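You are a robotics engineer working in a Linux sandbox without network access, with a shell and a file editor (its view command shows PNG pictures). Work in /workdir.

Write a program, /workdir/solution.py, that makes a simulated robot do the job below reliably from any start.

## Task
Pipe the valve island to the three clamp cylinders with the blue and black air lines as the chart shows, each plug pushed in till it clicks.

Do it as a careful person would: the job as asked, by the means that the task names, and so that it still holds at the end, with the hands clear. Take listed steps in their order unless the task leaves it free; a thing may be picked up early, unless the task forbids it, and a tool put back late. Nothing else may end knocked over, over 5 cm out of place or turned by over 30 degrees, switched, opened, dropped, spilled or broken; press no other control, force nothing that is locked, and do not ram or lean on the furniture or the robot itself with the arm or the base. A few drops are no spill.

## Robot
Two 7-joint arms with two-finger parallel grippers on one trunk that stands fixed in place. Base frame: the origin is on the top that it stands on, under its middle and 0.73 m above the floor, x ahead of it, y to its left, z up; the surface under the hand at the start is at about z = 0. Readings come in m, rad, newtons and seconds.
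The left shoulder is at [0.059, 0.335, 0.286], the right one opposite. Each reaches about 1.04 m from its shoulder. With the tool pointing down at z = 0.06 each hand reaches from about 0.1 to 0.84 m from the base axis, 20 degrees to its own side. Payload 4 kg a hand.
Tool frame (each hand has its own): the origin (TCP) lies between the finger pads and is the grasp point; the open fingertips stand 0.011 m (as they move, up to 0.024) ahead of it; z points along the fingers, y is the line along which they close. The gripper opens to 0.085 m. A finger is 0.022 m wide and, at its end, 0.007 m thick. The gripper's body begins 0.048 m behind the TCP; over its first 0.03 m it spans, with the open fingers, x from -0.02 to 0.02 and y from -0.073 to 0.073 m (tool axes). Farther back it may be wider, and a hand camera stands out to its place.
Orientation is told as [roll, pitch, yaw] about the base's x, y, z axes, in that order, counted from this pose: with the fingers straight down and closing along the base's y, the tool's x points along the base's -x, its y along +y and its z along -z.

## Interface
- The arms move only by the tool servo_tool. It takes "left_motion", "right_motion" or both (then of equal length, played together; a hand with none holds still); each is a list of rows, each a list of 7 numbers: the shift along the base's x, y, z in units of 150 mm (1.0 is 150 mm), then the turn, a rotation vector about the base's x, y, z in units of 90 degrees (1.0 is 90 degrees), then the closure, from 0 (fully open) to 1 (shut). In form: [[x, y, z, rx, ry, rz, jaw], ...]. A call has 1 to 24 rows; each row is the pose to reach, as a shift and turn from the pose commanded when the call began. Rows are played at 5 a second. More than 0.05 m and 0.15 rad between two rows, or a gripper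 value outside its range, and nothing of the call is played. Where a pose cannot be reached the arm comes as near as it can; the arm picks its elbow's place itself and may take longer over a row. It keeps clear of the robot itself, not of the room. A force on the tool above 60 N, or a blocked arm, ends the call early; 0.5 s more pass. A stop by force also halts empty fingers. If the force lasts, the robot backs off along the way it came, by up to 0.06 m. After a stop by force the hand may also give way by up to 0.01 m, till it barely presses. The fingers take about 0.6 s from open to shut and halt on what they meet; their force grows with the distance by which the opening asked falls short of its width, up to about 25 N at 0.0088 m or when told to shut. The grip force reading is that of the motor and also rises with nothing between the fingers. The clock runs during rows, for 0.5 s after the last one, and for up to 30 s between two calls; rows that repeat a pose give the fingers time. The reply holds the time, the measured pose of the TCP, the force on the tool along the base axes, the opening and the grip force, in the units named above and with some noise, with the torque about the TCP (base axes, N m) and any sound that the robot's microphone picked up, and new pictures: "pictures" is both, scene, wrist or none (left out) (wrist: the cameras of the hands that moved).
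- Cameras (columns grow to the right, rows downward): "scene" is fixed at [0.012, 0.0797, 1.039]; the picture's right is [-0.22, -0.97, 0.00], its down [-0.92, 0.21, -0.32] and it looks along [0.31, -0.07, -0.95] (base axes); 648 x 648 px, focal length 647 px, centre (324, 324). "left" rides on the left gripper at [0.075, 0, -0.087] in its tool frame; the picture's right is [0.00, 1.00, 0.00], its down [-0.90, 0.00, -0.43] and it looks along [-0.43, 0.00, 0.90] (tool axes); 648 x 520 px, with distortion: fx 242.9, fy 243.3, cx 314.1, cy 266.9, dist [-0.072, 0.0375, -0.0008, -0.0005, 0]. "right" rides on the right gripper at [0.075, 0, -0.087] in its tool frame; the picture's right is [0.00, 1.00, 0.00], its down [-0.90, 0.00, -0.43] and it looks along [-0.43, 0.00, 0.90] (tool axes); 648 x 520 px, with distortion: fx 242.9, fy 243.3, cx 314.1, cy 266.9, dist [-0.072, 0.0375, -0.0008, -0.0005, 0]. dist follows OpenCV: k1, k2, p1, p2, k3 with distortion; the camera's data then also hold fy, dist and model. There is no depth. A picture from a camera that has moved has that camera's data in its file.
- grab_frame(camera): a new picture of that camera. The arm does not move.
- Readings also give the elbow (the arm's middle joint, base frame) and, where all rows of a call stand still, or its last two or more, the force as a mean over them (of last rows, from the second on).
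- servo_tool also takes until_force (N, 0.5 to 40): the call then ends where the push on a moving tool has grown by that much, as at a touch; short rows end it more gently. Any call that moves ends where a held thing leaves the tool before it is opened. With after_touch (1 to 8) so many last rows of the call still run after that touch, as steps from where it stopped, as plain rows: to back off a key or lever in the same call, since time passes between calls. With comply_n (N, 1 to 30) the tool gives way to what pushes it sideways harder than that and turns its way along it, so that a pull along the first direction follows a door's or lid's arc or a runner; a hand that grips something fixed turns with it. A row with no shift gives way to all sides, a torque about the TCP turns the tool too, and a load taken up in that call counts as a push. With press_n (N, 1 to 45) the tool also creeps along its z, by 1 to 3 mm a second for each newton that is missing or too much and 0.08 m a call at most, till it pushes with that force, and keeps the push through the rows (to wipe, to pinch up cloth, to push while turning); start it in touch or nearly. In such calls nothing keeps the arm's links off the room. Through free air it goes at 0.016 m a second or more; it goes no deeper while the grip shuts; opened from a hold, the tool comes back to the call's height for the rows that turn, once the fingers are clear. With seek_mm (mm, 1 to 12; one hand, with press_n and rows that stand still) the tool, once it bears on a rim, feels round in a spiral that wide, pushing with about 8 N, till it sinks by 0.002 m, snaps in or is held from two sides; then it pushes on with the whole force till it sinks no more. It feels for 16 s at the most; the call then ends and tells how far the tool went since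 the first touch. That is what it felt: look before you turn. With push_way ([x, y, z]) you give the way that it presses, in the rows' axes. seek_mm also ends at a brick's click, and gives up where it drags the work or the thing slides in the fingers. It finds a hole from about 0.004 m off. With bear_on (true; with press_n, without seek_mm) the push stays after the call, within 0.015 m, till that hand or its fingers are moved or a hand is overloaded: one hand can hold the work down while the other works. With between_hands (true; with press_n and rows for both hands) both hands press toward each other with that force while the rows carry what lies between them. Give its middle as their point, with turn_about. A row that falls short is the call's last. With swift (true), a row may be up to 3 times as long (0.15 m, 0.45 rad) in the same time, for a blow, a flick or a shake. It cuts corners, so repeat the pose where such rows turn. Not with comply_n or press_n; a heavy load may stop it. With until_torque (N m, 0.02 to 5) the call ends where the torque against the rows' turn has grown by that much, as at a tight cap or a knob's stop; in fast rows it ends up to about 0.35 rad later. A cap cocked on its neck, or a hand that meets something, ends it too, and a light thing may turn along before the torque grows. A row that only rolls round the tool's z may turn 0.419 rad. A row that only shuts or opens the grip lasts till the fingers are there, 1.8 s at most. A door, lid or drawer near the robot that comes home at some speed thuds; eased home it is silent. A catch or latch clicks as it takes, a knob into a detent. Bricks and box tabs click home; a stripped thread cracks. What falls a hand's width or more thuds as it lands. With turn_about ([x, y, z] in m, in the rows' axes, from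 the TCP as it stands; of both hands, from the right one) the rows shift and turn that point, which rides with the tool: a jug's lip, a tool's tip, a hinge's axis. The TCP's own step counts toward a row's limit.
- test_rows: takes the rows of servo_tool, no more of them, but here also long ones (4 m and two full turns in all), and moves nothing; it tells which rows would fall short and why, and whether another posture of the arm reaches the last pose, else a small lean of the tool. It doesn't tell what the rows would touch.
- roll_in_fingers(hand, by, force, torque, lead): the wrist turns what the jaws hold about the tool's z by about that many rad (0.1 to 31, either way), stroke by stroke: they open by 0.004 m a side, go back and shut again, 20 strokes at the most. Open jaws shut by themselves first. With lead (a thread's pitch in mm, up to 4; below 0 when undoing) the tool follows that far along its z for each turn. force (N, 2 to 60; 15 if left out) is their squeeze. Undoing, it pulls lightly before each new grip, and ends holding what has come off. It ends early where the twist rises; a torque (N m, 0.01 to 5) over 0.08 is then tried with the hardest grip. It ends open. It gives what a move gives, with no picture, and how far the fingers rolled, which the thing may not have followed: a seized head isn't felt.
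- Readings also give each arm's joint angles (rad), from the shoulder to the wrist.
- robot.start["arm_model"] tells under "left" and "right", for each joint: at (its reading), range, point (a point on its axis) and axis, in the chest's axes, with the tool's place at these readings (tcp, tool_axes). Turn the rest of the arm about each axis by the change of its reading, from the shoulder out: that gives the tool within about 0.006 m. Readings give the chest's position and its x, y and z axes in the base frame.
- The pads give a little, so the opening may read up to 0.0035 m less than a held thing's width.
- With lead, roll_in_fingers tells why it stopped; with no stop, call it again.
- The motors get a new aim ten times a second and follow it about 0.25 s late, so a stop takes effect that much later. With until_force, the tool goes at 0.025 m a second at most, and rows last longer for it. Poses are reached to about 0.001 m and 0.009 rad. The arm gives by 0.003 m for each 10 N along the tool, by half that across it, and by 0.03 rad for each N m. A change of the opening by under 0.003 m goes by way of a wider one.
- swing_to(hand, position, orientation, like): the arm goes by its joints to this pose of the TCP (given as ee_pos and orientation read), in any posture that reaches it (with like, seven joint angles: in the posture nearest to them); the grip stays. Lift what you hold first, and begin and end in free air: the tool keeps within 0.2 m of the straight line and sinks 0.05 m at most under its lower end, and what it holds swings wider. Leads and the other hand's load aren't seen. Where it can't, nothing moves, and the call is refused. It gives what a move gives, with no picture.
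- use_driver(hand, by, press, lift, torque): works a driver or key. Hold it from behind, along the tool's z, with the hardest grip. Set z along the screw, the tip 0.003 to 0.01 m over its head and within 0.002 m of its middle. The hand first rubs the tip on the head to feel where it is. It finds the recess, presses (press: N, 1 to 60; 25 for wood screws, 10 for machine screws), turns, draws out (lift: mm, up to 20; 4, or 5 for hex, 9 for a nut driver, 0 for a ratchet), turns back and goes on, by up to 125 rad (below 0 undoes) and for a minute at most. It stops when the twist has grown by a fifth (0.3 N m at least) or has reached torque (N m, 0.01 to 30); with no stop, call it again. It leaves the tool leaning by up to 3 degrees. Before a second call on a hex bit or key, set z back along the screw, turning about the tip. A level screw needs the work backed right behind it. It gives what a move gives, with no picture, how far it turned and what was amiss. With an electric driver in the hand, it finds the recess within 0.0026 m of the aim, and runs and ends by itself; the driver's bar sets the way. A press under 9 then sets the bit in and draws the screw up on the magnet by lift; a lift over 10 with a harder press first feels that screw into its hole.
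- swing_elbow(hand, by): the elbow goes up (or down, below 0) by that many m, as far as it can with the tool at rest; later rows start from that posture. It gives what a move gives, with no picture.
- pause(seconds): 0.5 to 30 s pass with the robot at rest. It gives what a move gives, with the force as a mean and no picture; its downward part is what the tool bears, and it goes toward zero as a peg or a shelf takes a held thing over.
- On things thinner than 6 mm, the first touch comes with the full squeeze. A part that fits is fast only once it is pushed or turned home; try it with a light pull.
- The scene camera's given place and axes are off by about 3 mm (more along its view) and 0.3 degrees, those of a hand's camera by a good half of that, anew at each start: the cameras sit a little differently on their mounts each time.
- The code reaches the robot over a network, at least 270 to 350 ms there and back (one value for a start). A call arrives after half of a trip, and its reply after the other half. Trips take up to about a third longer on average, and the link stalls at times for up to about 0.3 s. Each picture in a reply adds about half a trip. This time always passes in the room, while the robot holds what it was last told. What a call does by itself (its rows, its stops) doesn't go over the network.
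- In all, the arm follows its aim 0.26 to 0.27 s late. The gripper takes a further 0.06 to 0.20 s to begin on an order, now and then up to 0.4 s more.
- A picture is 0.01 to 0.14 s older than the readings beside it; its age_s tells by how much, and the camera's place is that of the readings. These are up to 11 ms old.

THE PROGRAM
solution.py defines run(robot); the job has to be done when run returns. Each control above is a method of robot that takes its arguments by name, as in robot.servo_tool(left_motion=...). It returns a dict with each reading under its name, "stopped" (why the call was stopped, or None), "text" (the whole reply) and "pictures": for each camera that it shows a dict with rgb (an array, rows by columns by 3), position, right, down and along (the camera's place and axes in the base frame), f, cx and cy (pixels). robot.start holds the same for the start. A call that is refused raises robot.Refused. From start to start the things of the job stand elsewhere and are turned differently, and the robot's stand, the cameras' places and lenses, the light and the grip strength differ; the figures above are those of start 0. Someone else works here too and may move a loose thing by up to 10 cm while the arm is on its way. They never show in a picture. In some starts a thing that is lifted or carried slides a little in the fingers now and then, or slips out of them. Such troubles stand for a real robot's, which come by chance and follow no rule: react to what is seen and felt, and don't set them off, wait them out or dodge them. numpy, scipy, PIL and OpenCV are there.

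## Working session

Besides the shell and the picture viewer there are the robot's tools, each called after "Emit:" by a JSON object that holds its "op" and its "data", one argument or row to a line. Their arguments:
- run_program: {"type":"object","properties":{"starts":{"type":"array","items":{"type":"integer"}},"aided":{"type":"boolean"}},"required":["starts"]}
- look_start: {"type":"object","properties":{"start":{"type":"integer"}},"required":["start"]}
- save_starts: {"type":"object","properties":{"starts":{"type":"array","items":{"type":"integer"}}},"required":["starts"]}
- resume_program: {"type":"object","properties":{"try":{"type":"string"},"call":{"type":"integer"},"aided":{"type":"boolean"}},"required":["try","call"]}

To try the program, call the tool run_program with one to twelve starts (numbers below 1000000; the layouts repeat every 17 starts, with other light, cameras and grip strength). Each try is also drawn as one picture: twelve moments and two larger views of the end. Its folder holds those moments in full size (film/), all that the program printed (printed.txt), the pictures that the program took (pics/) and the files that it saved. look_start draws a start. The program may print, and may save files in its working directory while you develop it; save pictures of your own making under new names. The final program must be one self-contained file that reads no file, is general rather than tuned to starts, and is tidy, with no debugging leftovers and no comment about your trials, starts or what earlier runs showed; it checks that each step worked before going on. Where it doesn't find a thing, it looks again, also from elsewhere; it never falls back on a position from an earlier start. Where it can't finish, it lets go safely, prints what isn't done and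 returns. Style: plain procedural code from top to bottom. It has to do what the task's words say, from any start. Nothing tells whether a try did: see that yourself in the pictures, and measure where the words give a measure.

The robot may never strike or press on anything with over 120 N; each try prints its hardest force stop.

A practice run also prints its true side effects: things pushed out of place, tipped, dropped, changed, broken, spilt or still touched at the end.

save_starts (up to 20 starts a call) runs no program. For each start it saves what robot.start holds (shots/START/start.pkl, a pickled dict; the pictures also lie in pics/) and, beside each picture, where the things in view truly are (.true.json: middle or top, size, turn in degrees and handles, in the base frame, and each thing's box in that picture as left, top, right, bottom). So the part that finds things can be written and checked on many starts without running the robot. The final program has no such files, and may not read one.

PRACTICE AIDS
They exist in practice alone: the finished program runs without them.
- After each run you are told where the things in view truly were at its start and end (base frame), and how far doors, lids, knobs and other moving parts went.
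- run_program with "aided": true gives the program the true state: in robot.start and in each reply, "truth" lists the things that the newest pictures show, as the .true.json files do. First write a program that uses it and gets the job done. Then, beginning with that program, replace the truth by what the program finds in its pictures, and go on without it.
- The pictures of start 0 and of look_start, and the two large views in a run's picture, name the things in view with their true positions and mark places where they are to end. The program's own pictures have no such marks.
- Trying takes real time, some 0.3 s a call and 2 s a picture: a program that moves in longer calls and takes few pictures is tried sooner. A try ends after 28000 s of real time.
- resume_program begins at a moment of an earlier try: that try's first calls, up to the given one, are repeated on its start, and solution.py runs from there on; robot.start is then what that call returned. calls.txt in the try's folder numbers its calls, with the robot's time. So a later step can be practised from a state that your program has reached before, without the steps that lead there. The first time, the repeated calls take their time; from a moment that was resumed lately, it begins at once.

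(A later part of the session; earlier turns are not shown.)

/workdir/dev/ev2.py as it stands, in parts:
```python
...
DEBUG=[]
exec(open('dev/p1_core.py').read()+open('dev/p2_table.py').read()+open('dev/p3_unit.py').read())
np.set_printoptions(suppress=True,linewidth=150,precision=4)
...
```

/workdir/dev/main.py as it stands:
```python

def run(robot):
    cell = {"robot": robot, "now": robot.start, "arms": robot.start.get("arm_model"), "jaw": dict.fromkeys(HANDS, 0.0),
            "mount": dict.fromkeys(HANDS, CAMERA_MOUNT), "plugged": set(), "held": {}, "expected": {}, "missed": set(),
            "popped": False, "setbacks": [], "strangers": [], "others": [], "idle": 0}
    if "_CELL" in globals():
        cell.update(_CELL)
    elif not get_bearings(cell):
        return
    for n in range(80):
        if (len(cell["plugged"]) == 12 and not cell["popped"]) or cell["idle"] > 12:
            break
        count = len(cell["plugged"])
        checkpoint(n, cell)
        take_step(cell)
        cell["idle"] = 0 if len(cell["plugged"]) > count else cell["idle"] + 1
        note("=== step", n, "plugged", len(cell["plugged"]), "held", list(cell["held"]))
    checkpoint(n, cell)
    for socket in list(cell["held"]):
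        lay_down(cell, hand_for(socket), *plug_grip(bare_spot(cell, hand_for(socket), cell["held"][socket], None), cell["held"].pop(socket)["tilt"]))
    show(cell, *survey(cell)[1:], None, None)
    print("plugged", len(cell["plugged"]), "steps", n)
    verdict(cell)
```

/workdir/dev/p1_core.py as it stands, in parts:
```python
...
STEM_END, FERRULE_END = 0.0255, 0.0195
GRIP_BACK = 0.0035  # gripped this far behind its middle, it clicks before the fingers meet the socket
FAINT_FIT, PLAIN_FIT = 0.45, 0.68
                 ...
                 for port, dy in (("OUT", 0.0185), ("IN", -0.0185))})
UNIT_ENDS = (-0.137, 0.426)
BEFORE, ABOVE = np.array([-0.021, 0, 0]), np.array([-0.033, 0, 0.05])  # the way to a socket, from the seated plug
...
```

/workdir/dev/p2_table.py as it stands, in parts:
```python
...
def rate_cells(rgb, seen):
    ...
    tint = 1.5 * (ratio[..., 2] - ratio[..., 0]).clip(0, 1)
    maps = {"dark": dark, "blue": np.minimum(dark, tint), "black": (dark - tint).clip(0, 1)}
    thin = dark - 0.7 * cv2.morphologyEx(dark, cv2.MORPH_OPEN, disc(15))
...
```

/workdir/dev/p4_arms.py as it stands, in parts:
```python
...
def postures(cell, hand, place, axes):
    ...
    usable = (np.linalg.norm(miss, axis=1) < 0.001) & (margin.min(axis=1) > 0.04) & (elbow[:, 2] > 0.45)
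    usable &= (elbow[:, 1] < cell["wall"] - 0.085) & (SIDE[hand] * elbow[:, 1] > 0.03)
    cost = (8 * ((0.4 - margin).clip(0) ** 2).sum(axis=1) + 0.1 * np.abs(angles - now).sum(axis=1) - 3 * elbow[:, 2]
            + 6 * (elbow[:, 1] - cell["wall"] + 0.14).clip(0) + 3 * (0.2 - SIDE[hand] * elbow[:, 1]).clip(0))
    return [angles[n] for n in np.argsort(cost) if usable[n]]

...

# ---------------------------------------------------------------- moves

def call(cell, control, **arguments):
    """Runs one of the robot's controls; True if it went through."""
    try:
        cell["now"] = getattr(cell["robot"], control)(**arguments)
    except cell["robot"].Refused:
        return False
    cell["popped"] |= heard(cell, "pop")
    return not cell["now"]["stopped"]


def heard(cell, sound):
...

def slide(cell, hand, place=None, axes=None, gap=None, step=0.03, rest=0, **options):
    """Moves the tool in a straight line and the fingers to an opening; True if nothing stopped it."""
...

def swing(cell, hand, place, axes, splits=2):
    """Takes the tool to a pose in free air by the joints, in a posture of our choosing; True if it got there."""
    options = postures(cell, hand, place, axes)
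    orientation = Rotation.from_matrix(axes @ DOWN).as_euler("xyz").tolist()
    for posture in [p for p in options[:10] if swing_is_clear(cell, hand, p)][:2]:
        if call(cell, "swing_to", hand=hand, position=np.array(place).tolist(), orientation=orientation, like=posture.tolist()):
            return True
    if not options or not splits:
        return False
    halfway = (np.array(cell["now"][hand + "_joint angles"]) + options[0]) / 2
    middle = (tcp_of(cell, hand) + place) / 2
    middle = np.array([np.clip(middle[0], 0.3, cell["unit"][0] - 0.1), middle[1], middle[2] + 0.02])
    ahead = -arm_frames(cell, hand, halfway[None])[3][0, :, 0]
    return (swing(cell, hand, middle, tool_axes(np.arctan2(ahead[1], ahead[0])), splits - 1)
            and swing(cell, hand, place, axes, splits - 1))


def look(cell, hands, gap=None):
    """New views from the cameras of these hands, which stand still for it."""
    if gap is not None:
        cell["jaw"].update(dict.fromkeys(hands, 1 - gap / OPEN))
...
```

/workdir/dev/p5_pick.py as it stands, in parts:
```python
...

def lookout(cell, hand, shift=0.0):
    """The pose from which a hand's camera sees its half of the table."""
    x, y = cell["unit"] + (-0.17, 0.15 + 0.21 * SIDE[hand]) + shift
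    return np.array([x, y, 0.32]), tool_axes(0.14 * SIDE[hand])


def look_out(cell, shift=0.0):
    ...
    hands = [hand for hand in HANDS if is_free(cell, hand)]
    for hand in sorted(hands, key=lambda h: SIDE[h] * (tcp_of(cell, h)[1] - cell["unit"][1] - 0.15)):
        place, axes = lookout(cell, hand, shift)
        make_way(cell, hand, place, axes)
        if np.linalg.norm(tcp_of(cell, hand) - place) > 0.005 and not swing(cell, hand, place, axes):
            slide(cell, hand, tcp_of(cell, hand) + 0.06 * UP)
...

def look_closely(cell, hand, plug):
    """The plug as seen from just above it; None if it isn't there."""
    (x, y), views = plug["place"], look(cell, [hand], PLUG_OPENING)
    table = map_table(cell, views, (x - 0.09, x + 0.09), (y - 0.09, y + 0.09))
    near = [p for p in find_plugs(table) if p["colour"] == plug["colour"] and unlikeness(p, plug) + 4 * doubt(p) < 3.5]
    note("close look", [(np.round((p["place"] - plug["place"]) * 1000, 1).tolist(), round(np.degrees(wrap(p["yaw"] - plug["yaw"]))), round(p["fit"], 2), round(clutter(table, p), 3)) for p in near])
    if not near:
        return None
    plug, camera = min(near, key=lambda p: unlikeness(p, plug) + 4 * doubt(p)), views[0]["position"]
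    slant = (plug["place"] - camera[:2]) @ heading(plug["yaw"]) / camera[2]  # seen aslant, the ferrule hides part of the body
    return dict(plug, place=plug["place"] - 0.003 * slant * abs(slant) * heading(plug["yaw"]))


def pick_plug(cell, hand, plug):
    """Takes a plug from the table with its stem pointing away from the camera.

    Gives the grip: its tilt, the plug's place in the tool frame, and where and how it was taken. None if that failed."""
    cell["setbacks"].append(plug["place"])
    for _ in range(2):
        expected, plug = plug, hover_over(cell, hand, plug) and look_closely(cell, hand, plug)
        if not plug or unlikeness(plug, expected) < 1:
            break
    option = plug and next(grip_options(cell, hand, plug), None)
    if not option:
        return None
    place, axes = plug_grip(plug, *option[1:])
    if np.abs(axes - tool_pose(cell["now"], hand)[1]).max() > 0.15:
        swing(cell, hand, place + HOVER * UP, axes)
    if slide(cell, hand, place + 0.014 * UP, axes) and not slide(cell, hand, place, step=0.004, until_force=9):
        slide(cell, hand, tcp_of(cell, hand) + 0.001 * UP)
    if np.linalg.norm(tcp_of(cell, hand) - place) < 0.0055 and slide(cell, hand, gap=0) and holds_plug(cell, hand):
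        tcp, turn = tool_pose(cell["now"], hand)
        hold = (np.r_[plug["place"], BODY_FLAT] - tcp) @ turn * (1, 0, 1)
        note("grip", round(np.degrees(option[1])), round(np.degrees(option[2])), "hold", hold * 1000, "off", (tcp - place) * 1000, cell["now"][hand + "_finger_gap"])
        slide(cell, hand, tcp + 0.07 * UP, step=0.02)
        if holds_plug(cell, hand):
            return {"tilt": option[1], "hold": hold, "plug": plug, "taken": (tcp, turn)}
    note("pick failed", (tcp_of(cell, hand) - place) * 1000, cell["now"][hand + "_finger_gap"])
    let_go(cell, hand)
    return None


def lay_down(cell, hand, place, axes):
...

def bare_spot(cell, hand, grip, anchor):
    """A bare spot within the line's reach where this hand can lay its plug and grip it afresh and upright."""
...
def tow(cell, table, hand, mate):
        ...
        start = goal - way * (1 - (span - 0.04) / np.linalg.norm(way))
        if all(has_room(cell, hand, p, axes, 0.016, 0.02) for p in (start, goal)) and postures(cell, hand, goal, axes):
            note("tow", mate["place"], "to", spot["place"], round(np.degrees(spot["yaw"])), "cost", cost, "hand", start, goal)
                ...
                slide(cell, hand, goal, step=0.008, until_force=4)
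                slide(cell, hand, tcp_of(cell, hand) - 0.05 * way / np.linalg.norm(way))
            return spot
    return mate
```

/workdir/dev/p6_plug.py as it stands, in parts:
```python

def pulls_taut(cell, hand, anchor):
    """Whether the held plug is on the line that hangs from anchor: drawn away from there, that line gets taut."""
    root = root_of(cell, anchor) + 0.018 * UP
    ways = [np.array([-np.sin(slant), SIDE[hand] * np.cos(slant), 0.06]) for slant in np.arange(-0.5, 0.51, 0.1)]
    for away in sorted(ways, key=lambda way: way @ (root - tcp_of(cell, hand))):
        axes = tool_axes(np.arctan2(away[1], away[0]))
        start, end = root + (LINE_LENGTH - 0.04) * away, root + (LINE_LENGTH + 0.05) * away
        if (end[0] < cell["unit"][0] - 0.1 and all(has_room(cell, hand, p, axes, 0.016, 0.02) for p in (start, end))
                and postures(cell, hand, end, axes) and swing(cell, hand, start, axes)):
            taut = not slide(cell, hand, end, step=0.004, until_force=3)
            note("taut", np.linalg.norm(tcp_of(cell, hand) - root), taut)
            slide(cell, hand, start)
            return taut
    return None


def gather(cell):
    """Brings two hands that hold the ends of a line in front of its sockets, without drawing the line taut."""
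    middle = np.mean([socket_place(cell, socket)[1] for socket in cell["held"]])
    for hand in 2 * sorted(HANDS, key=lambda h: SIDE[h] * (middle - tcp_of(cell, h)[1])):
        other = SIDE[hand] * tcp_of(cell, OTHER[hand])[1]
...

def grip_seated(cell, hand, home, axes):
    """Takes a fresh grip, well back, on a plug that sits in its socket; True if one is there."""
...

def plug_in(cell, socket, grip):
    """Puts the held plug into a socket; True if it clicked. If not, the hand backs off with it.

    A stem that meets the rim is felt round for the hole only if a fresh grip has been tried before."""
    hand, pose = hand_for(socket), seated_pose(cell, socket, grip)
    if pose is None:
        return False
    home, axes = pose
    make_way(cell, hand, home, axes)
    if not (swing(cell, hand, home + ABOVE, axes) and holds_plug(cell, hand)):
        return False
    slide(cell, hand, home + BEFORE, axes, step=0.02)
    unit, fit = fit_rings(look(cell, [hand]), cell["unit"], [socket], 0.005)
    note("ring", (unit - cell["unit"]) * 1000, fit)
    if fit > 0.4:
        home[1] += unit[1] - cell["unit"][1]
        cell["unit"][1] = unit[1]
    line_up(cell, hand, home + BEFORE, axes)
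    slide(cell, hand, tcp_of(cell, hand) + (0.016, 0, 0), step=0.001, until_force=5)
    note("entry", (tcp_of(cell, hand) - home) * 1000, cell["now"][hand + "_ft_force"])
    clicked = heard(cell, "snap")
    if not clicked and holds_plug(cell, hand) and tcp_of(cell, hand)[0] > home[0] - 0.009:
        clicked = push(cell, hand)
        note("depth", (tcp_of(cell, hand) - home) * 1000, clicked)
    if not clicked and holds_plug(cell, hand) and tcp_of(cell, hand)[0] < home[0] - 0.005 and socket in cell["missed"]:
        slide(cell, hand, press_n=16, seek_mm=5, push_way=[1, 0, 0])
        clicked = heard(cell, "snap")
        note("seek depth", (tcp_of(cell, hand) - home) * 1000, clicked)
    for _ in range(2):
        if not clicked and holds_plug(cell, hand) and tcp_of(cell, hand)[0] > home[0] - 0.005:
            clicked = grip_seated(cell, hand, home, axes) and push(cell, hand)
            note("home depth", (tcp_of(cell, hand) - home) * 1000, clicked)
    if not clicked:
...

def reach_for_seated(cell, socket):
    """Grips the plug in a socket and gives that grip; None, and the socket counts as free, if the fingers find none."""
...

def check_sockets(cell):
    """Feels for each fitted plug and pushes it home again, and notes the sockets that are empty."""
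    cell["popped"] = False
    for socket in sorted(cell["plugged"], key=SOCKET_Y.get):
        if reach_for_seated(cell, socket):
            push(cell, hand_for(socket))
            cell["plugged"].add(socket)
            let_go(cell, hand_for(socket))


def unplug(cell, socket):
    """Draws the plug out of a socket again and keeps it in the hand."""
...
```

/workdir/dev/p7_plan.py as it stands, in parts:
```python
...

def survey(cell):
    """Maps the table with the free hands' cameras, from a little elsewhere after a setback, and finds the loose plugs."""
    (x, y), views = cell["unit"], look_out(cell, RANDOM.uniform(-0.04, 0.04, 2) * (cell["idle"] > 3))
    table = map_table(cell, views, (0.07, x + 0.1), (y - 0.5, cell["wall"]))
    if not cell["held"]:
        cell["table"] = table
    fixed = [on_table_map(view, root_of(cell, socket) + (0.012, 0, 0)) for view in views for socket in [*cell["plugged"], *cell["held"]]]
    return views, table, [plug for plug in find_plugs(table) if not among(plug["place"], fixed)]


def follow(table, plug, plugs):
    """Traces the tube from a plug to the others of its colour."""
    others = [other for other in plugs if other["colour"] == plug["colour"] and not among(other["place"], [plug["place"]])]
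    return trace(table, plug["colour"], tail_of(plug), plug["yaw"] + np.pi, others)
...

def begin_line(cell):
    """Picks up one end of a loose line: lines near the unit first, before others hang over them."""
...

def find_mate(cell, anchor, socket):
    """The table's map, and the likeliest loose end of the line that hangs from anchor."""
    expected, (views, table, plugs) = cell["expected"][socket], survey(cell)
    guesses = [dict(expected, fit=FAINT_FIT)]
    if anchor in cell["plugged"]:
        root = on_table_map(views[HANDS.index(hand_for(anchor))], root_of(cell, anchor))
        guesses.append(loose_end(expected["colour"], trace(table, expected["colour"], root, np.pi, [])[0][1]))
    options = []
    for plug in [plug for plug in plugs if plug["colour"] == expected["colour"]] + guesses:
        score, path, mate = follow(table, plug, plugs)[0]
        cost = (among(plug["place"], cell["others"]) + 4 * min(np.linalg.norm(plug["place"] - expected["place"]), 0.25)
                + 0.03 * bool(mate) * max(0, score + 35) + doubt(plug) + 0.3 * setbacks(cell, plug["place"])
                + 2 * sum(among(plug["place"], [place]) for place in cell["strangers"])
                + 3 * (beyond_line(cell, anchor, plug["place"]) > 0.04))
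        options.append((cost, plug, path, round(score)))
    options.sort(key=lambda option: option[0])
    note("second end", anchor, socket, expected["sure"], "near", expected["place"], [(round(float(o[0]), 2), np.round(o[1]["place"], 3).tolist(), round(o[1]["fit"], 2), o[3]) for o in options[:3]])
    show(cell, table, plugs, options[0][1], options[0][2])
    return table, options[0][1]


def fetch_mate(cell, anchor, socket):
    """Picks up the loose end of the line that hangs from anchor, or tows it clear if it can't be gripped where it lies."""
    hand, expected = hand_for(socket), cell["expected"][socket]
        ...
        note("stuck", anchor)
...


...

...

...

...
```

```bash
cd /workdir; mkdir -p dev/old19; cp dev/p[1-8]_*.py dev/main.py dev/old19/; python3 - <<'EOF'
import re
def sub(path, old, new, count=1):
    s=open(path).read()
    assert old in s, (path, old[:60])
    open(path,'w').write(s.replace(old,new,count))
def replace_def(path, name, new):
    s=open(path).read()
    m=re.search(r'^def %s\(.*?(?=^\n\n(?:def |# -----)|\Z)'%name, s, re.S|re.M)
    assert m,(path,name)
    open(path,'w').write(s[:m.start()]+new.strip('\n')+'\n'+s[m.end():])
open('dev/ed.py','w').write('''import re
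def sub(path, old, new, count=1):
    path='/workdir/dev/'+path; s=open(path).read()
    assert old in s, (path, old[:60])
    open(path,'w').write(s.replace(old,new,count))
def redef(path, name, new):
    path='/workdir/dev/'+path; s=open(path).read()
    m=re.search(r'^def %s\\(.*?(?=^\\n\\n(?:def |# -----)|\\Z)'%name, s, re.S|re.M)
    assert m,(path,name)
    open(path,'w').write(s[:m.start()]+(new.strip('\\n')+'\\n'+s[m.end():] if new else s[m.end():].lstrip('\\n')))
''')
EOF
python3 - <<'EOF'
exec(open('/workdir/dev/ed.py').read())
sub('p1_core.py','GRIP_BACK = 0.0035','GRIP_BACK = 0.005')
sub('p1_core.py','UNIT_ENDS = (-0.137, 0.426)','UNIT_ENDS, UNIT_MIDDLE = (-0.137, 0.426), 0.15')
sub('p2_table.py','maps = {"dark": dark,','maps = {"seen": seen.astype(np.float32), "dark": dark,')

# ---- arms
sub('p4_arms.py','''    usable &= (elbow[:, 1] < cell["wall"] - 0.085) & (SIDE[hand] * elbow[:, 1] > 0.03)
''','''    usable &= (elbow[:, 1] < cell["wall"] - 0.085) & (SIDE[hand] * elbow[:, 1] > 0.03)
''')
sub('p4_arms.py','''+ 3 * (0.2 - SIDE[hand] * elbow[:, 1]).clip(0))''','''+ 3 * (0.2 - SIDE[hand] * elbow[:, 1]).clip(0)
            + 2 * (np.abs(angles[:, 0]) - 1.3).clip(0))''')
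redef('p4_arms.py','call','''
def call(cell, control, **arguments):
    """Runs one of the robot's controls: True if it went through, False if it was stopped, None if it was refused."""
    try:
        cell["now"] = getattr(cell["robot"], control)(**arguments)
    except cell["robot"].Refused:
        return None
    cell["popped"] |= heard(cell, "pop")
    return not cell["now"]["stopped"]
''')
redef('p4_arms.py','swing','''
def swing(cell, hand, place, axes, splits=2):
    """Takes the tool to a pose in free air by the joints, in a posture of our choosing; True if it got there."""
    options, tcp = postures(cell, hand, place, axes), tcp_of(cell, hand)
    orientation = Rotation.from_matrix(axes @ DOWN).as_euler("xyz").tolist()
    for posture in [p for p in options[:10] if swing_is_clear(cell, hand, p)][:2]:
        went = call(cell, "swing_to", hand=hand, position=place.tolist(), orientation=orientation, like=posture.tolist())
        if went is not None:
            return went
    if not options:
        return False
    if not splits:
        return line_is_clear(cell, hand, place, axes) and slide(cell, hand, place, axes) and is_at(cell, hand, place, axes)
    halfway = (np.array(cell["now"][hand + "_joint angles"]) + options[0]) / 2
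    middle = (tcp + place) / 2
    middle = np.array([np.clip(middle[0], 0.3, cell["unit"][0] - 0.1), middle[1], max(middle[2] + 0.02, 0.13)])
    ahead = -arm_frames(cell, hand, halfway[None])[3][0, :, 0]
    return (swing(cell, hand, middle, tool_axes(np.arctan2(ahead[1], ahead[0])), splits - 1)
            and swing(cell, hand, place, axes, splits - 1))
''')
sub('p4_arms.py','''# ---------------------------------------------------------------- moves
''','''def line_is_clear(cell, hand, place, axes):
    """Whether the hand stays clear on the straight way to this pose."""
    (tcp, turn), gap = tool_pose(cell["now"], hand), cell["now"][hand + "_finger_gap"]
    spin = Rotation.from_matrix(axes @ turn.T).as_rotvec()
    return all(has_room(cell, hand, tcp + part * (place - tcp), Rotation.from_rotvec(part * spin).as_matrix() @ turn, gap, 0.002)
               for part in np.linspace(0.1, 1, 10))


# ---------------------------------------------------------------- moves
''')
sub('p4_arms.py','''def slide(cell''','''def is_at(cell, hand, place, axes):
    tcp, turn = tool_pose(cell["now"], hand)
    return np.linalg.norm(tcp - place) < 0.006 and np.abs(turn - axes).max() < 0.05


def slide(cell''')

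# ---- picking
redef('p5_pick.py','lookout','''
def lookout(cell, hand, shift=0.0):
    """The pose from which a hand's camera sees its half of the table."""
    x, y = cell["unit"] + (-0.17, UNIT_MIDDLE + 0.21 * SIDE[hand]) + shift
    return np.array([x, y, 0.32]), tool_axes(0.25 * SIDE[hand])
''')
sub('p5_pick.py','cell["unit"][1] - 0.15)):','cell["unit"][1] - UNIT_MIDDLE)):')
sub('p5_pick.py','if np.linalg.norm(tcp_of(cell, hand) - place) > 0.005 and not swing(','if not is_at(cell, hand, place, axes) and not swing(')
redef('p5_pick.py','clutter','''
def clutter(table, plug, across=(12, 15, 18), along=range(-17, 11, 3)):
    """How much lies on these places (in mm) beside a plug; by default where the fingers go down."""
    beside = around(np.r_[plug["place"], plug["yaw"]][None], patch(along, across))
    return float((read_map(table, "dark", beside) - 0.15).clip(0).mean())
''')
redef('p5_pick.py','look_closely','''
def look_closely(cell, hand, plug):
    """The plug as seen from just above it, with the map around it; None if it isn't there."""
    (x, y), views = plug["place"], look(cell, [hand], PLUG_OPENING)
    table = map_table(cell, views, (x - 0.09, x + 0.09), (y - 0.09, y + 0.09))
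    near = [p for p in find_plugs(table) if p["colour"] == plug["colour"] and unlikeness(p, plug) + 4 * doubt(p) < 3.5]
    note("close look", [(np.round((p["place"] - plug["place"]) * 1000, 1).tolist(), round(np.degrees(wrap(p["yaw"] - plug["yaw"]))), round(p["fit"], 2), round(clutter(table, p), 3)) for p in near])
    if not near:
        return None
    plug, camera = min(near, key=lambda p: unlikeness(p, plug) + 4 * doubt(p)), views[0]["position"]
    slant = (plug["place"] - camera[:2]) @ heading(plug["yaw"]) / camera[2]  # seen aslant, the ferrule hides part of the body
    return dict(plug, place=plug["place"] - 0.003 * slant * abs(slant) * heading(plug["yaw"]), table=table)


def landing(cell, hand, plug, place, axes):
    """Where the fingers go down: at the grip, or else farther along the plug's axis, beside a tube that lies across it."""
    ahead, options = np.r_[heading(plug["yaw"]), 0], [(np.inf, place)]
    for shift in np.arange(-0.036, 0.037, 0.006):
        if abs(shift) < 0.001 or all(has_room(cell, hand, place + shift * ahead + rise * UP, axes, PLUG_OPENING) for rise in (0, HOVER)):
            cost = clutter(plug["table"], dict(plug, place=plug["place"] + shift * ahead[:2]), along=range(-19, 10, 2))
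            options.append((cost + 0.4 * abs(shift) + 0.015 * (abs(shift) > 0.001), place + shift * ahead))
    note("landing", [round(1000 * o[0]) for o in options[1:]])
    return min(options, key=lambda option: option[0])[1]


def go_down(cell, hand, plug, place, axes):
    """Brings the open fingers down astride a plug, pushing other tubes out of their way; True if they got there."""
    spot = landing(cell, hand, plug, place, axes)
    if slide(cell, hand, spot + 0.014 * UP, axes) and not slide(cell, hand, spot, step=0.004, until_force=9):
        slide(cell, hand, tcp_of(cell, hand) + 0.001 * UP)
    if np.linalg.norm((tcp_of(cell, hand) - place)[:2]) > 0.0015:
        slide(cell, hand, place, step=0.004, until_force=9)
    return np.linalg.norm(tcp_of(cell, hand) - place) < 0.0045
''')
redef('p5_pick.py','pick_plug','''
def pick_plug(cell, hand, plug):
    """Takes a plug from the table with its stem pointing away from the camera.

    Gives the grip: its tilt, the plug's place in the tool frame, and where and how it was taken. None if that failed."""
    cell["setbacks"].append(plug["place"])
    for _ in range(2):
        expected, plug = plug, hover_over(cell, hand, plug) and look_closely(cell, hand, plug)
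        if not plug or unlikeness(plug, expected) < 1:
            break
    option = plug and next(grip_options(cell, hand, plug), None)
    if not option:
        return None
    place, axes = plug_grip(plug, *option[1:])
    if np.abs(axes - tool_pose(cell["now"], hand)[1]).max() > 0.15:
        swing(cell, hand, place + HOVER * UP, axes)
    if go_down(cell, hand, plug, place, axes) and slide(cell, hand, gap=0) and holds_plug(cell, hand):
        tcp, turn = tool_pose(cell["now"], hand)
        hold = (np.r_[plug["place"], BODY_FLAT] - tcp) @ turn * (1, 0, 1)
        note("grip", round(np.degrees(option[1])), round(np.degrees(option[2])), "hold", hold * 1000, "off", (tcp - place) * 1000, cell["now"][hand + "_finger_gap"])
        lifted = tcp + 0.07 * UP - np.r_[0.025 * heading(plug["yaw"]), 0]  # backwards, out from under a tube on its stem
        slide(cell, hand, lifted if line_is_clear(cell, hand, lifted, turn) else tcp + 0.07 * UP, step=0.02)
        if holds_plug(cell, hand):
            del plug["table"]
            return {"tilt": option[1], "hold": hold, "plug": plug, "taken": (tcp, turn)}
    note("pick failed", (tcp_of(cell, hand) - place) * 1000, cell["now"][hand + "_finger_gap"])
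    let_go(cell, hand)
    return None
''')
redef('p5_pick.py','bare_spot','''
def bare_spot(cell, socket, anchor):
    """Looks for a bare spot within the line's reach where a held plug can be laid and gripped afresh and upright."""
    hand, grip, (x, y) = hand_for(socket), cell["held"][socket], cell["unit"]
    yaw, spots = 1.3 * SIDE[hand], [(np.inf, grip["plug"])]
    above = np.array([x - 0.17, min(socket_place(cell, socket)[1] + 0.06 * SIDE[hand], cell["wall"] - 0.14), 0.17])
    make_way(cell, hand, above, tool_axes(yaw))
    swing(cell, hand, above, tool_axes(yaw))
    table = map_table(cell, look(cell, [hand]), (0.07, x), (y - 0.5, cell["wall"]))
    for ahead, aside in itertools.product(np.arange(0.12, x - 0.08, 0.015), np.arange(0, 0.4, 0.015)):
        spot = dict(grip["plug"], place=np.array([ahead, y + UNIT_MIDDLE + SIDE[hand] * aside]), yaw=yaw)
        cost = (0.3 * ahead - 0.3 * aside + 0.1 * setbacks(cell, spot["place"]) - read_map(table, "seen", spot["place"][None, None])[0, 0]
                + 10 * clutter(table, spot, range(0, 28, 3), range(-25, 45, 3)))
        if cost < spots[-1][0] and (anchor is None or beyond_line(cell, anchor, spot["place"]) < -0.06) and all(
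                has_room(cell, hand, *plug_grip(spot, tilt), PLUG_OPENING, 0.015) for tilt in (grip["tilt"], 0, -0.05, 0.05)):
            spots.append((cost, spot))
    show(cell, table, [spots[-1][1]], None, None)
    return spots[-1][1]
''')
sub('p5_pick.py','''        if all(has_room(cell, hand, p, axes, 0.016, 0.02) for p in (start, goal)) and postures(cell, hand, goal, axes):''',
'''        if (goal[0] < cell["unit"][0] - 0.1 and all(has_room(cell, hand, p, axes, 0.016, 0.02) for p in (start, goal))
                and postures(cell, hand, goal, axes)):''')
sub('p5_pick.py','''                slide(cell, hand, tcp_of(cell, hand) - 0.05 * way / np.linalg.norm(way))
''','''                slide(cell, hand, tcp_of(cell, hand) - 0.05 * way / np.linalg.norm(way))
                stand_by(cell, hand, tcp_of(cell, hand)[1])
''')

# ---- plugging
redef('p6_plug.py','pulls_taut','''
def pulls_taut(cell, hand, anchor):
    """Whether the held plug is on the line that hangs from anchor: drawn away from there, that line gets taut.

    None if that can't be told, for want of room or because the line catches on another."""
    root, (start, axes) = root_of(cell, anchor), tool_pose(cell["now"], hand)
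    ends = [np.r_[root[:2] + (LINE_LENGTH + 0.055) * heading(SIDE[hand] * yaw), start[2]] for yaw in np.arange(1.0, 2.6, 0.1)]
    for end in sorted(ends, key=lambda end: np.linalg.norm(end - start)):
        if end[0] < cell["unit"][0] - 0.06 and line_is_clear(cell, hand, end, axes) and postures(cell, hand, end, axes):
            stopped = not slide(cell, hand, end, step=0.004, until_force=3)
            reached = tcp_of(cell, hand)
            span = np.linalg.norm(reached - root)
            note("taut", span, stopped)
            slide(cell, hand, reached + 0.05 * (root - reached) * (1, 1, 0) / span)
            both_held = holds_plug(cell, hand) and (anchor in cell["plugged"] or holds_plug(cell, OTHER[hand]))
            if both_held and span > LINE_LENGTH - 0.02:
                return stopped
            break
    return None
''')
redef('p6_plug.py','push','''
def push(cell, hand, home):
    """Pushes the held plug towards its seat till it is stopped; True if it clicked."""
    slide(cell, hand, np.r_[home[0] + 0.007, tcp_of(cell, hand)[1:]], step=0.002, until_force=18)
    note("depth", (tcp_of(cell, hand) - home) * 1000, cell["now"][hand + "_ft_force"], cell["now"][hand + "_finger_gap"], heard(cell, "snap"))
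    return heard(cell, "snap")
''')
redef('p6_plug.py','grip_seated','')
redef('p6_plug.py','plug_in','''
def plug_in(cell, socket, grip):
    """Puts the held plug into a socket; True if it clicked. If not, the hand backs off with it.

    A stem that meets the rim is felt round for the hole only if a fresh grip has been tried before."""
    hand, pose = hand_for(socket), seated_pose(cell, socket, grip)
    if pose is None:
        return False
    home, axes = pose
    make_way(cell, hand, home, axes)
    if not (swing(cell, hand, home + ABOVE, axes) and holds_plug(cell, hand)):
        return False
    slide(cell, hand, home + BEFORE, axes, step=0.02)
    unit, fit = fit_rings(look(cell, [hand]), cell["unit"], [socket], 0.005)
    note("ring", (unit - cell["unit"]) * 1000, fit)
    if fit > 0.4:
        home[1] += unit[1] - cell["unit"][1]
        cell["unit"][1] = unit[1]
    line_up(cell, hand, home + BEFORE, axes)
    clicked = holds_plug(cell, hand) and push(cell, hand, home)
    if not clicked and holds_plug(cell, hand) and socket in cell["missed"] and tcp_of(cell, hand)[0] < home[0] - 0.005:
        slide(cell, hand, press_n=16, seek_mm=5, push_way=[1, 0, 0])
        note("seek depth", (tcp_of(cell, hand) - home) * 1000, heard(cell, "snap"))
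        clicked = heard(cell, "snap") or push(cell, hand, home)
    if not clicked:
        cell["missed"].add(socket)
        slide(cell, hand, home + BEFORE, step=0.01)
        slide(cell, hand, home + ABOVE)
        if not holds_plug(cell, hand):
            cell["unsure"].add(socket)
    return clicked
''')
redef('p6_plug.py','reach_for_seated','''
def grip_seated(cell, socket):
    """Grips the plug in a socket and gives that grip; None, and the socket counts as free, if the fingers find none."""
    hand, hold = hand_for(socket), np.array([-0.0075, 0, 0.0185])
    cell["plugged"].discard(socket)
    home = socket_place(cell, socket) - (BODY_HALF, 0, 0) - DOWN @ hold
    make_way(cell, hand, home, DOWN)
    if not swing(cell, hand, home + 0.07 * UP, DOWN):
        cell["plugged"].add(socket)
        return None
    slide(cell, hand, gap=PLUG_OPENING)
    if slide(cell, hand, home, DOWN, step=0.005, until_force=9) and slide(cell, hand, gap=0) and holds_plug(cell, hand):
        return {"tilt": 0.0, "hold": hold, "plug": cell["expected"][socket]}
    cell["expected"][socket].update(place=root_of(cell, socket)[:2] - (0.06, 0), yaw=0.0, sure=False)
    let_go(cell, hand)
    return None
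''')
redef('p6_plug.py','check_sockets','''
def check_sockets(cell):
    """Feels for the plugs that may not be home and pushes them in again, and notes the sockets that are empty."""
    sockets, cell["unsure"] = cell["unsure"], set()
    for socket in sorted(sockets, key=SOCKET_Y.get):
        hand = hand_for(socket)
        if grip_seated(cell, socket):
            push(cell, hand, tcp_of(cell, hand))
            cell["plugged"].add(socket)
            let_go(cell, hand)
''')
EOF
tail -14 dev/p6_plug.py
```

```text
        hand = hand_for(socket)
        if grip_seated(cell, socket):
            push(cell, hand, tcp_of(cell, hand))
            cell["plugged"].add(socket)
            let_go(cell, hand)


def unplug(cell, socket):
    """Draws the plug out of a socket again and keeps it in the hand."""
    hand, grip, popped = hand_for(socket), reach_for_seated(cell, socket), cell["popped"]
    if grip:
        slide(cell, hand, tcp_of(cell, hand) + BEFORE, step=0.004)
        slide(cell, hand, tcp_of(cell, hand) + ABOVE - BEFORE)
        cell["held"][socket], cell["popped"] = grip, popped
```

```bash
cd /workdir; python3 - <<'EOF'
exec(open('/workdir/dev/ed.py').read())
sub('p6_plug.py','''        if not holds_plug(cell, hand):
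            cell["unsure"].add(socket)
''','')
redef('p6_plug.py','grip_seated','''
def grip_seated(cell, socket):
    """Grips the plug in a socket and gives that grip; None, and the socket counts as free, if the fingers find none."""
    hand, hold = hand_for(socket), np.array([-0.0075, 0, 0.0185])
    home = socket_place(cell, socket) - (BODY_HALF, 0, 0) - DOWN @ hold
    plugged, cell["plugged"] = cell["plugged"], cell["plugged"] - {socket}
    make_way(cell, hand, home, DOWN)
    if not swing(cell, hand, home + 0.07 * UP, DOWN):
        cell["plugged"] = plugged
        return None
    slide(cell, hand, gap=PLUG_OPENING)
    if slide(cell, hand, home, DOWN, step=0.005, until_force=12) and slide(cell, hand, gap=0) and holds_plug(cell, hand):
        return {"tilt": 0.0, "hold": hold}
    if socket in plugged:
        cell["expected"][socket].update(place=root_of(cell, socket)[:2] - (0.06, 0), yaw=0.0, sure=False)
    let_go(cell, hand)
    return None
''')
redef('p6_plug.py','check_sockets','''
def check_sockets(cell):
    """Feels for each fitted plug and pushes it home again, and notes the sockets that are empty."""
    cell["popped"] = False
    for socket in sorted(cell["plugged"], key=SOCKET_Y.get):
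        hand = hand_for(socket)
        if grip_seated(cell, socket):
            push(cell, hand, tcp_of(cell, hand))
            cell["plugged"].add(socket)
            let_go(cell, hand)
''')
sub('p6_plug.py','reach_for_seated(cell, socket), cell["popped"]','grip_seated(cell, socket), cell["popped"]')
sub('p5_pick.py','''    yaw, spots = 1.3 * SIDE[hand], [(np.inf, grip["plug"])]''','''    yaw, spots = 1.3 * SIDE[hand], [(np.inf, cell["expected"][socket])]''')
sub('p5_pick.py','''spot = dict(grip["plug"], place=np.array([ahead''','''spot = dict(cell["expected"][socket], place=np.array([ahead''')

# ---- planning
redef('p7_plan.py','survey','''
def survey(cell):
    """Maps the table with the free hands' cameras, from a little elsewhere after setbacks, and finds the loose plugs.

    Gives each with the ways that its tube may run. Of one found both ways round, the way with a tube is kept."""
    (x, y), views = cell["unit"], look_out(cell, RANDOM.uniform(-0.04, 0.04, 2) * (cell["idle"] > 3))
    table = map_table(cell, views, (0.07, x + 0.1), (y - 0.5, cell["wall"]))
    fixed = [on_table_map(view, root_of(cell, socket) + (0.012, 0, 0)) for view in views for socket in [*cell["plugged"], *cell["held"]]]
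    plugs = [plug for plug in find_plugs(table) if not among(plug["place"], fixed)]
    traced = [(plug, follow(table, plug, plugs)) for plug in plugs]
    return views, table, [(plug, ways) for plug, ways in traced
                          if all(ways[0][0] > others[0][0] - 15 for other, others in traced if other["place"] is plug["place"])]
''')
redef('p7_plan.py','begin_line','''
def rivals(cell, socket, plug, traced):
    """The places of the other plugs of its colour that lie plainly on the side of this socket's hand."""
    places = {tuple(other["place"]) for other, _ in traced if other["colour"] == plug["colour"] and other["fit"] > PLAIN_FIT}
    return [place for place in np.array(list(places)) if not among(place, [plug["place"]])
            and SIDE[hand_for(socket)] * (place[1] - cell["unit"][1] - UNIT_MIDDLE) > 0]


def overhang(cell, row, places):
    """How many of these places on the table the loop of this row's line would lie across."""
    high, low = (socket_place(cell, socket)[1] for socket in row[::2])
    turns, depth = np.linspace(0, np.pi, 200), 0.08 + (LINE_LENGTH - high + low) / 2
    loop = np.column_stack([cell["unit"][0] - depth * np.sin(turns) ** 0.5,
                            (high + low) / 2 + (high - low) / 2 * np.cos(turns) / np.maximum(np.abs(np.cos(turns)), 1e-6) ** 0.4])
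    return sum(np.exp(-(np.linalg.norm(loop - place, axis=1).min() / 0.03) ** 2) for place in places)


def begin_line(cell):
    """Picks up one end of a loose line: lines near the unit first, for a row whose loop will leave the other plugs free."""
    _, table, traced = survey(cell)
    rows = [row for row in cell["chart"] if row[0] not in cell["plugged"]]
    options = []
    for plug, ((score, path, found), *rest) in traced:
        mate = found or loose_end(plug["colour"], path)
        rival = max([s for s, _, other in rest if other and not among(other["place"], [mate["place"]])], default=-99)
        sure = bool(found) and score > -22 and score > rival + 8
        others = [other["place"] for other, _ in traced if other["fit"] > PLAIN_FIT and not among(other["place"], [plug["place"], mate["place"]])]
        for hand in HANDS:
            own, later = awkwardness(cell, hand, plug), awkwardness(cell, OTHER[hand], mate)
            crosswise = SIDE[hand] * (plug["place"][1] - mate["place"][1]) < 0
            cost = (-4 * (path[:, 0].mean() + path[[0, -1], 0].max()) + 0.2 * own + 0.1 * min(later, 1.5) + crosswise + 3 * doubt(plug)
                    + 0.5 * setbacks(cell, plug["place"]) + 2 * clutter(table, plug) + 0.03 * max(0, -score - 20) + 0.2 * (not sure))
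            options += [(cost + 0.3 * overhang(cell, row, others), row[::2] if hand == "left" else row[::-2], plug, mate, sure,
                         path, (round(own, 2), round(later, 2), round(score), round(rival), round(overhang(cell, row, others), 2)))  # DEBUG
                        for row in rows if row[1] == plug["colour"] and cost < np.inf]
    options.sort(key=lambda option: option[0])
    note("first end", [(round(float(o[0]), 2), o[1], np.round(o[2]["place"], 3).tolist(), round(o[2]["fit"], 2), o[6]) for o in options[:3]])
    show(cell, table, [plug for plug, _ in traced], options and options[0][2], options and options[0][5])
    if not options:
        return
    _, (socket, far_socket), plug, mate, sure, *_ = options[0]
    grip = pick_plug(cell, hand_for(socket), plug)
    if grip:
        cell["held"][socket] = grip
        sure = sure and among(grip["plug"]["place"], [plug["place"]])
        for end, lying in ((socket, grip["plug"]), (far_socket, mate)):
            cell["expected"][end] = dict(lying, sure=sure, rivals=rivals(cell, end, lying, traced))
''')
redef('p7_plan.py','find_mate','''
def find_mate(cell, anchor, socket):
    """The table's map, the plugs on it, and the likeliest loose end of the line that hangs from anchor."""
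    expected, (views, table, traced) = cell["expected"][socket], survey(cell)
    guesses = [dict(expected, fit=FAINT_FIT)]
    if anchor in cell["plugged"]:
        root = on_table_map(views[HANDS.index(hand_for(anchor))], root_of(cell, anchor))
        guesses.append(loose_end(expected["colour"], trace(table, expected["colour"], root, np.pi, [])[0][1]))
    options = []
    for plug, ways in [found for found in traced if found[0]["colour"] == expected["colour"]] + [(guess, []) for guess in guesses]:
        paired = max([score + 35 for score, _, other in ways[:1] if other and other["fit"] > PLAIN_FIT], default=0)
        cost = (among(plug["place"], expected["rivals"]) + 4 * min(np.linalg.norm(plug["place"] - expected["place"]), 0.25)
                + 0.1 * abs(wrap(plug["yaw"] - expected["yaw"])) + 0.03 * max(0, paired) + doubt(plug) + 0.3 * setbacks(cell, plug["place"])
                + 2 * sum(among(plug["place"], [place]) for place in cell["strangers"])
                + 3 * (beyond_line(cell, anchor, plug["place"]) > 0.04))
        options.append((cost, plug, ways[0][1] if ways else [], round(ways[0][0]) if ways else None))
    options.sort(key=lambda option: option[0])
    note("second end", anchor, socket, expected["sure"], "near", expected["place"], [(round(float(o[0]), 2), np.round(o[1]["place"], 3).tolist(), round(o[1]["fit"], 2), o[3]) for o in options[:3]])
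    show(cell, table, [plug for plug, _ in traced], options[0][1], options[0][2])
    return table, traced, options[0][1]


def is_mate(cell, socket, plug, others):
    """Whether sight alone tells that this plug is the one expected for a socket: by its place, or as all others lie as they did."""
    expected = cell["expected"][socket]
    loose = sum(s not in cell["plugged"] and s not in cell["held"] for row in cell["chart"] for s in row[::2] if row[1] == plug["colour"])
    calm = 2 * len(others) == loose - 1 and all(among(place, expected["rivals"]) for place in others)
    return loose == 1 or (expected["sure"] and not among(plug["place"], expected["rivals"])
                          and (calm or among(plug["place"], [expected["place"]])))
''')
redef('p7_plan.py','fetch_mate','''
def fetch_mate(cell, anchor, socket):
    """Picks up the loose end of the line that hangs from anchor, or tows it clear if it can't be gripped where it lies."""
    hand, (table, traced, plug) = hand_for(socket), find_mate(cell, anchor, socket)
    if awkwardness(cell, hand, plug) == np.inf or setbacks(cell, plug["place"]) > 1:
        note("stuck", anchor)
        cell["setbacks"].append(plug["place"])
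        if anchor in cell["plugged"]:
            unplug(cell, anchor)
        if anchor in cell["held"]:
            spot = tow(cell, table, OTHER[hand], plug)
            cell["expected"][socket].update(place=spot["place"], yaw=spot["yaw"])
        return
    grip = pick_plug(cell, hand, plug)
    if grip is None:
        return
    others = rivals(cell, socket, plug, traced)
    sure = is_mate(cell, socket, grip["plug"], others) or pulls_taut(cell, hand, anchor)
    if sure is False:
        cell["strangers"].append(grip["plug"]["place"])
        lay_down(cell, hand, *grip["taken"])
    else:
        cell["held"][socket], cell["expected"][socket] = grip, dict(grip["plug"], sure=bool(sure), rivals=others)
        cell["expected"][anchor]["sure"] = bool(sure)
''')
redef('p7_plan.py','seat','''
def put_aside(cell, socket, anchor):
    """Lays a held plug on a bare spot."""
    spot = bare_spot(cell, socket, anchor)
    note("lay down", spot["place"])
    lay_down(cell, hand_for(socket), *plug_grip(spot, cell["held"].pop(socket)["tilt"]))
    cell["expected"][socket] = spot


def note_slips(cell):
    """Expects a plug that has left the fingers on the table below them."""
    for socket in [socket for socket in cell["held"] if not holds_plug(cell, hand_for(socket))]:
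        note("slipped", socket)
        del cell["held"][socket]
        cell["expected"][socket]["place"] = np.minimum(tcp_of(cell, hand_for(socket))[:2], (cell["unit"][0] - 0.05, 1))
        let_go(cell, hand_for(socket))


def seat(cell, socket, anchor):
    """Plugs a held end in. One that doesn't go in is laid aside, to be gripped afresh."""
    hand = hand_for(socket)
    if anchor in cell["held"]:
        gather(cell)
    if not holds_plug(cell, hand):
        return
    if plug_in(cell, socket, cell["held"][socket]):
        del cell["held"][socket]
        cell["plugged"].add(socket)
        cell["setbacks"], cell["strangers"] = [], []
        let_go(cell, hand)
    elif holds_plug(cell, hand):
        put_aside(cell, socket, anchor)
    else:
        note_slips(cell)
        unplug(cell, socket)  # in case it has stayed there
''')
s=open('dev/p7_plan.py').read()
i=s.rindex('def note_slips'); j=s.index('def take_step')
open('dev/p7_plan.py','w').write(s[:i]+s[j:])
redef('p7_plan.py','get_bearings','''
def get_bearings(cell):
    """Finds the wall and the unit, checks the cameras' mounts and reads the chart; True if all that worked."""
    seen = [[make_view(cell["now"], hand, CAMERA_MOUNT) for hand in HANDS]]
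    for _ in range(4):
        cell["wall"], cell["unit"] = find_wall(seen[-1][0]), find_unit(seen[-1])
        if cell["unit"] is not None:
            break
        for hand in HANDS:
            slide(cell, hand, tcp_of(cell, hand) + (-0.04, 0.025 * SIDE[hand], 0.02))
        seen.append(look(cell, HANDS))
    else:
        return False
    for shift in ((0, 0, 0), (-0.02, 0.02, 0.02), (-0.01, -0.03, -0.02), (-0.05, 0, 0)):
        x, y = cell["unit"]
        swing(cell, "left", *lookout(cell, "left"))
        swing(cell, "right", np.array([x - 0.04, y + 0.02, 0.36]) + shift, tool_axes(-0.1, 0.6))
        seen += [look(cell, HANDS), look_out(cell, shift[:2])]
        for hand, views in zip(HANDS, zip(*seen)):
            cell["mount"][hand] = fit_mount(views)
        unit = find_unit([make_view(cell["now"], hand, cell["mount"][hand]) for hand in HANDS])
        if unit is not None:
            cell["unit"] = unit
            cell["chart"] = read_chart(cell, seen[-2][1])
            note("bearings", cell["unit"], cell["wall"], cell["chart"], [np.round((cell["mount"][h] - CAMERA_MOUNT) * 1000, 1).tolist() for h in HANDS])
            if cell["chart"]:
                return True
    return False
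''')
open('dev/main.py','w').write('''

def run(robot):
    cell = {"robot": robot, "now": robot.start, "arms": robot.start.get("arm_model"), "jaw": dict.fromkeys(HANDS, 0.0),
            "mount": dict.fromkeys(HANDS, CAMERA_MOUNT), "plugged": set(), "held": {}, "expected": {}, "missed": set(),
            "popped": False, "setbacks": [], "strangers": [], "idle": 0}
    if "_CELL" in globals():
        cell.update(_CELL)
    elif not get_bearings(cell):
        return
    for n in range(90):
        if (len(cell["plugged"]) == 12 and not cell["popped"]) or cell["idle"] > 14:
            break
        count = len(cell["plugged"])
        checkpoint(n, cell)
        take_step(cell)
        cell["idle"] = 0 if len(cell["plugged"]) > count else cell["idle"] + 1
        note("=== step", n, "plugged", len(cell["plugged"]), "held", list(cell["held"]))
    checkpoint(n, cell)
    for socket in list(cell["held"]):
        put_aside(cell, socket, None)
    _, table, traced = survey(cell)
    show(cell, table, [plug for plug, _ in traced], None, None)
    print("plugged", len(cell["plugged"]), "steps", n, "left", [round(plug["fit"], 2) for plug, _ in traced if plug["fit"] > 0.6])
    verdict(cell)
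''')
EOF
dev/build.sh dev/main.py; python3 -m pyflakes solution.py 2>/dev/null | head; sed -n '/^def find_plugs/,/^def tail_of/p' dev/p2_table.py | tail -10
```

```text
1199 solution.py
    plugs = []
    for colour, pose, fit in sorted(bodies, key=lambda body: -body[2]):
        if fit > FAINT_FIT and all(np.linalg.norm(pose[:2] - plug["place"]) > 0.0135 for plug in plugs):
            tails = {yaw: tail_strength(table, colour, np.r_[pose[:2], yaw]) for yaw in (wrap(pose[2]), wrap(pose[2] + np.pi))}
            plugs += [{"colour": colour, "place": pose[:2], "yaw": yaw, "fit": fit}
                      for yaw, tail in tails.items() if tail > max(tails.values()) - 0.3]
    return plugs


def tail_of(plug):
```

```bash
cd /workdir; python3 - <<'EOF'
exec(open('/workdir/dev/ed.py').read())
sub('p7_plan.py','if other["place"] is plug["place"])]','if np.array_equal(other["place"], plug["place"]))]')
EOF
dev/build.sh dev/main.py; cat > dev/x5.py <<'EOF'
import sys; sys.argv=['']
exec(open('/workdir/dev/topv.py').read().split("if __name__")[0])
ims=[]
for d,n in (('019_start0',11),('019_start0',99)):
    cell,r,views=survey_of('/workdir/runs/'+d,n); X,Y=cell['unit']
    xs,ys=(0.1,0.52),(Y-0.3,Y+0.6)
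    x,y,layers=top_view(views,xs,ys,BODY_FLAT)
    rgb=np.where((layers[0][2]==0)[...,None],layers[0][0],layers[-1][0]); im=np.ascontiguousarray(rgb[...,::-1].clip(0,255).astype(np.uint8))
    for row in cell['chart']:
        if row[0] in cell['plugged']:
            high, low = (socket_place(cell, socket)[1] for socket in row[::2])
            turns, depth = np.linspace(0, np.pi, 200), 0.08 + (LINE_LENGTH - high + low) / 2
            loop = np.column_stack([cell["unit"][0] - depth * np.sin(turns) ** 0.5,(high + low) / 2 + (high - low) / 2 * np.cos(turns) / np.maximum(np.abs(np.cos(turns)), 1e-6) ** 0.4])
            for q in loop[::3]: cv2.circle(im,(int((q[1]-ys[0])*1000),int((q[0]-xs[0])*1000)),1,(0,0,255),-1)
    ims.append(im[::-1,::-1][:330,:899])
cv2.imwrite('/workdir/v/a.png',np.vstack(ims))
EOF
python3 dev/x5.py
```

```text
1199 solution.pyTraceback (most recent call last):
  File "/workdir/dev/x5.py", line 5, in <module>
    cell,r,views=survey_of('/workdir/runs/'+d,n); X,Y=cell['unit']
                 ~~~~~~~~~^^^^^^^^^^^^^^^^^^^^^^
  File "<string>", line 15, in survey_of
KeyError: 11
```

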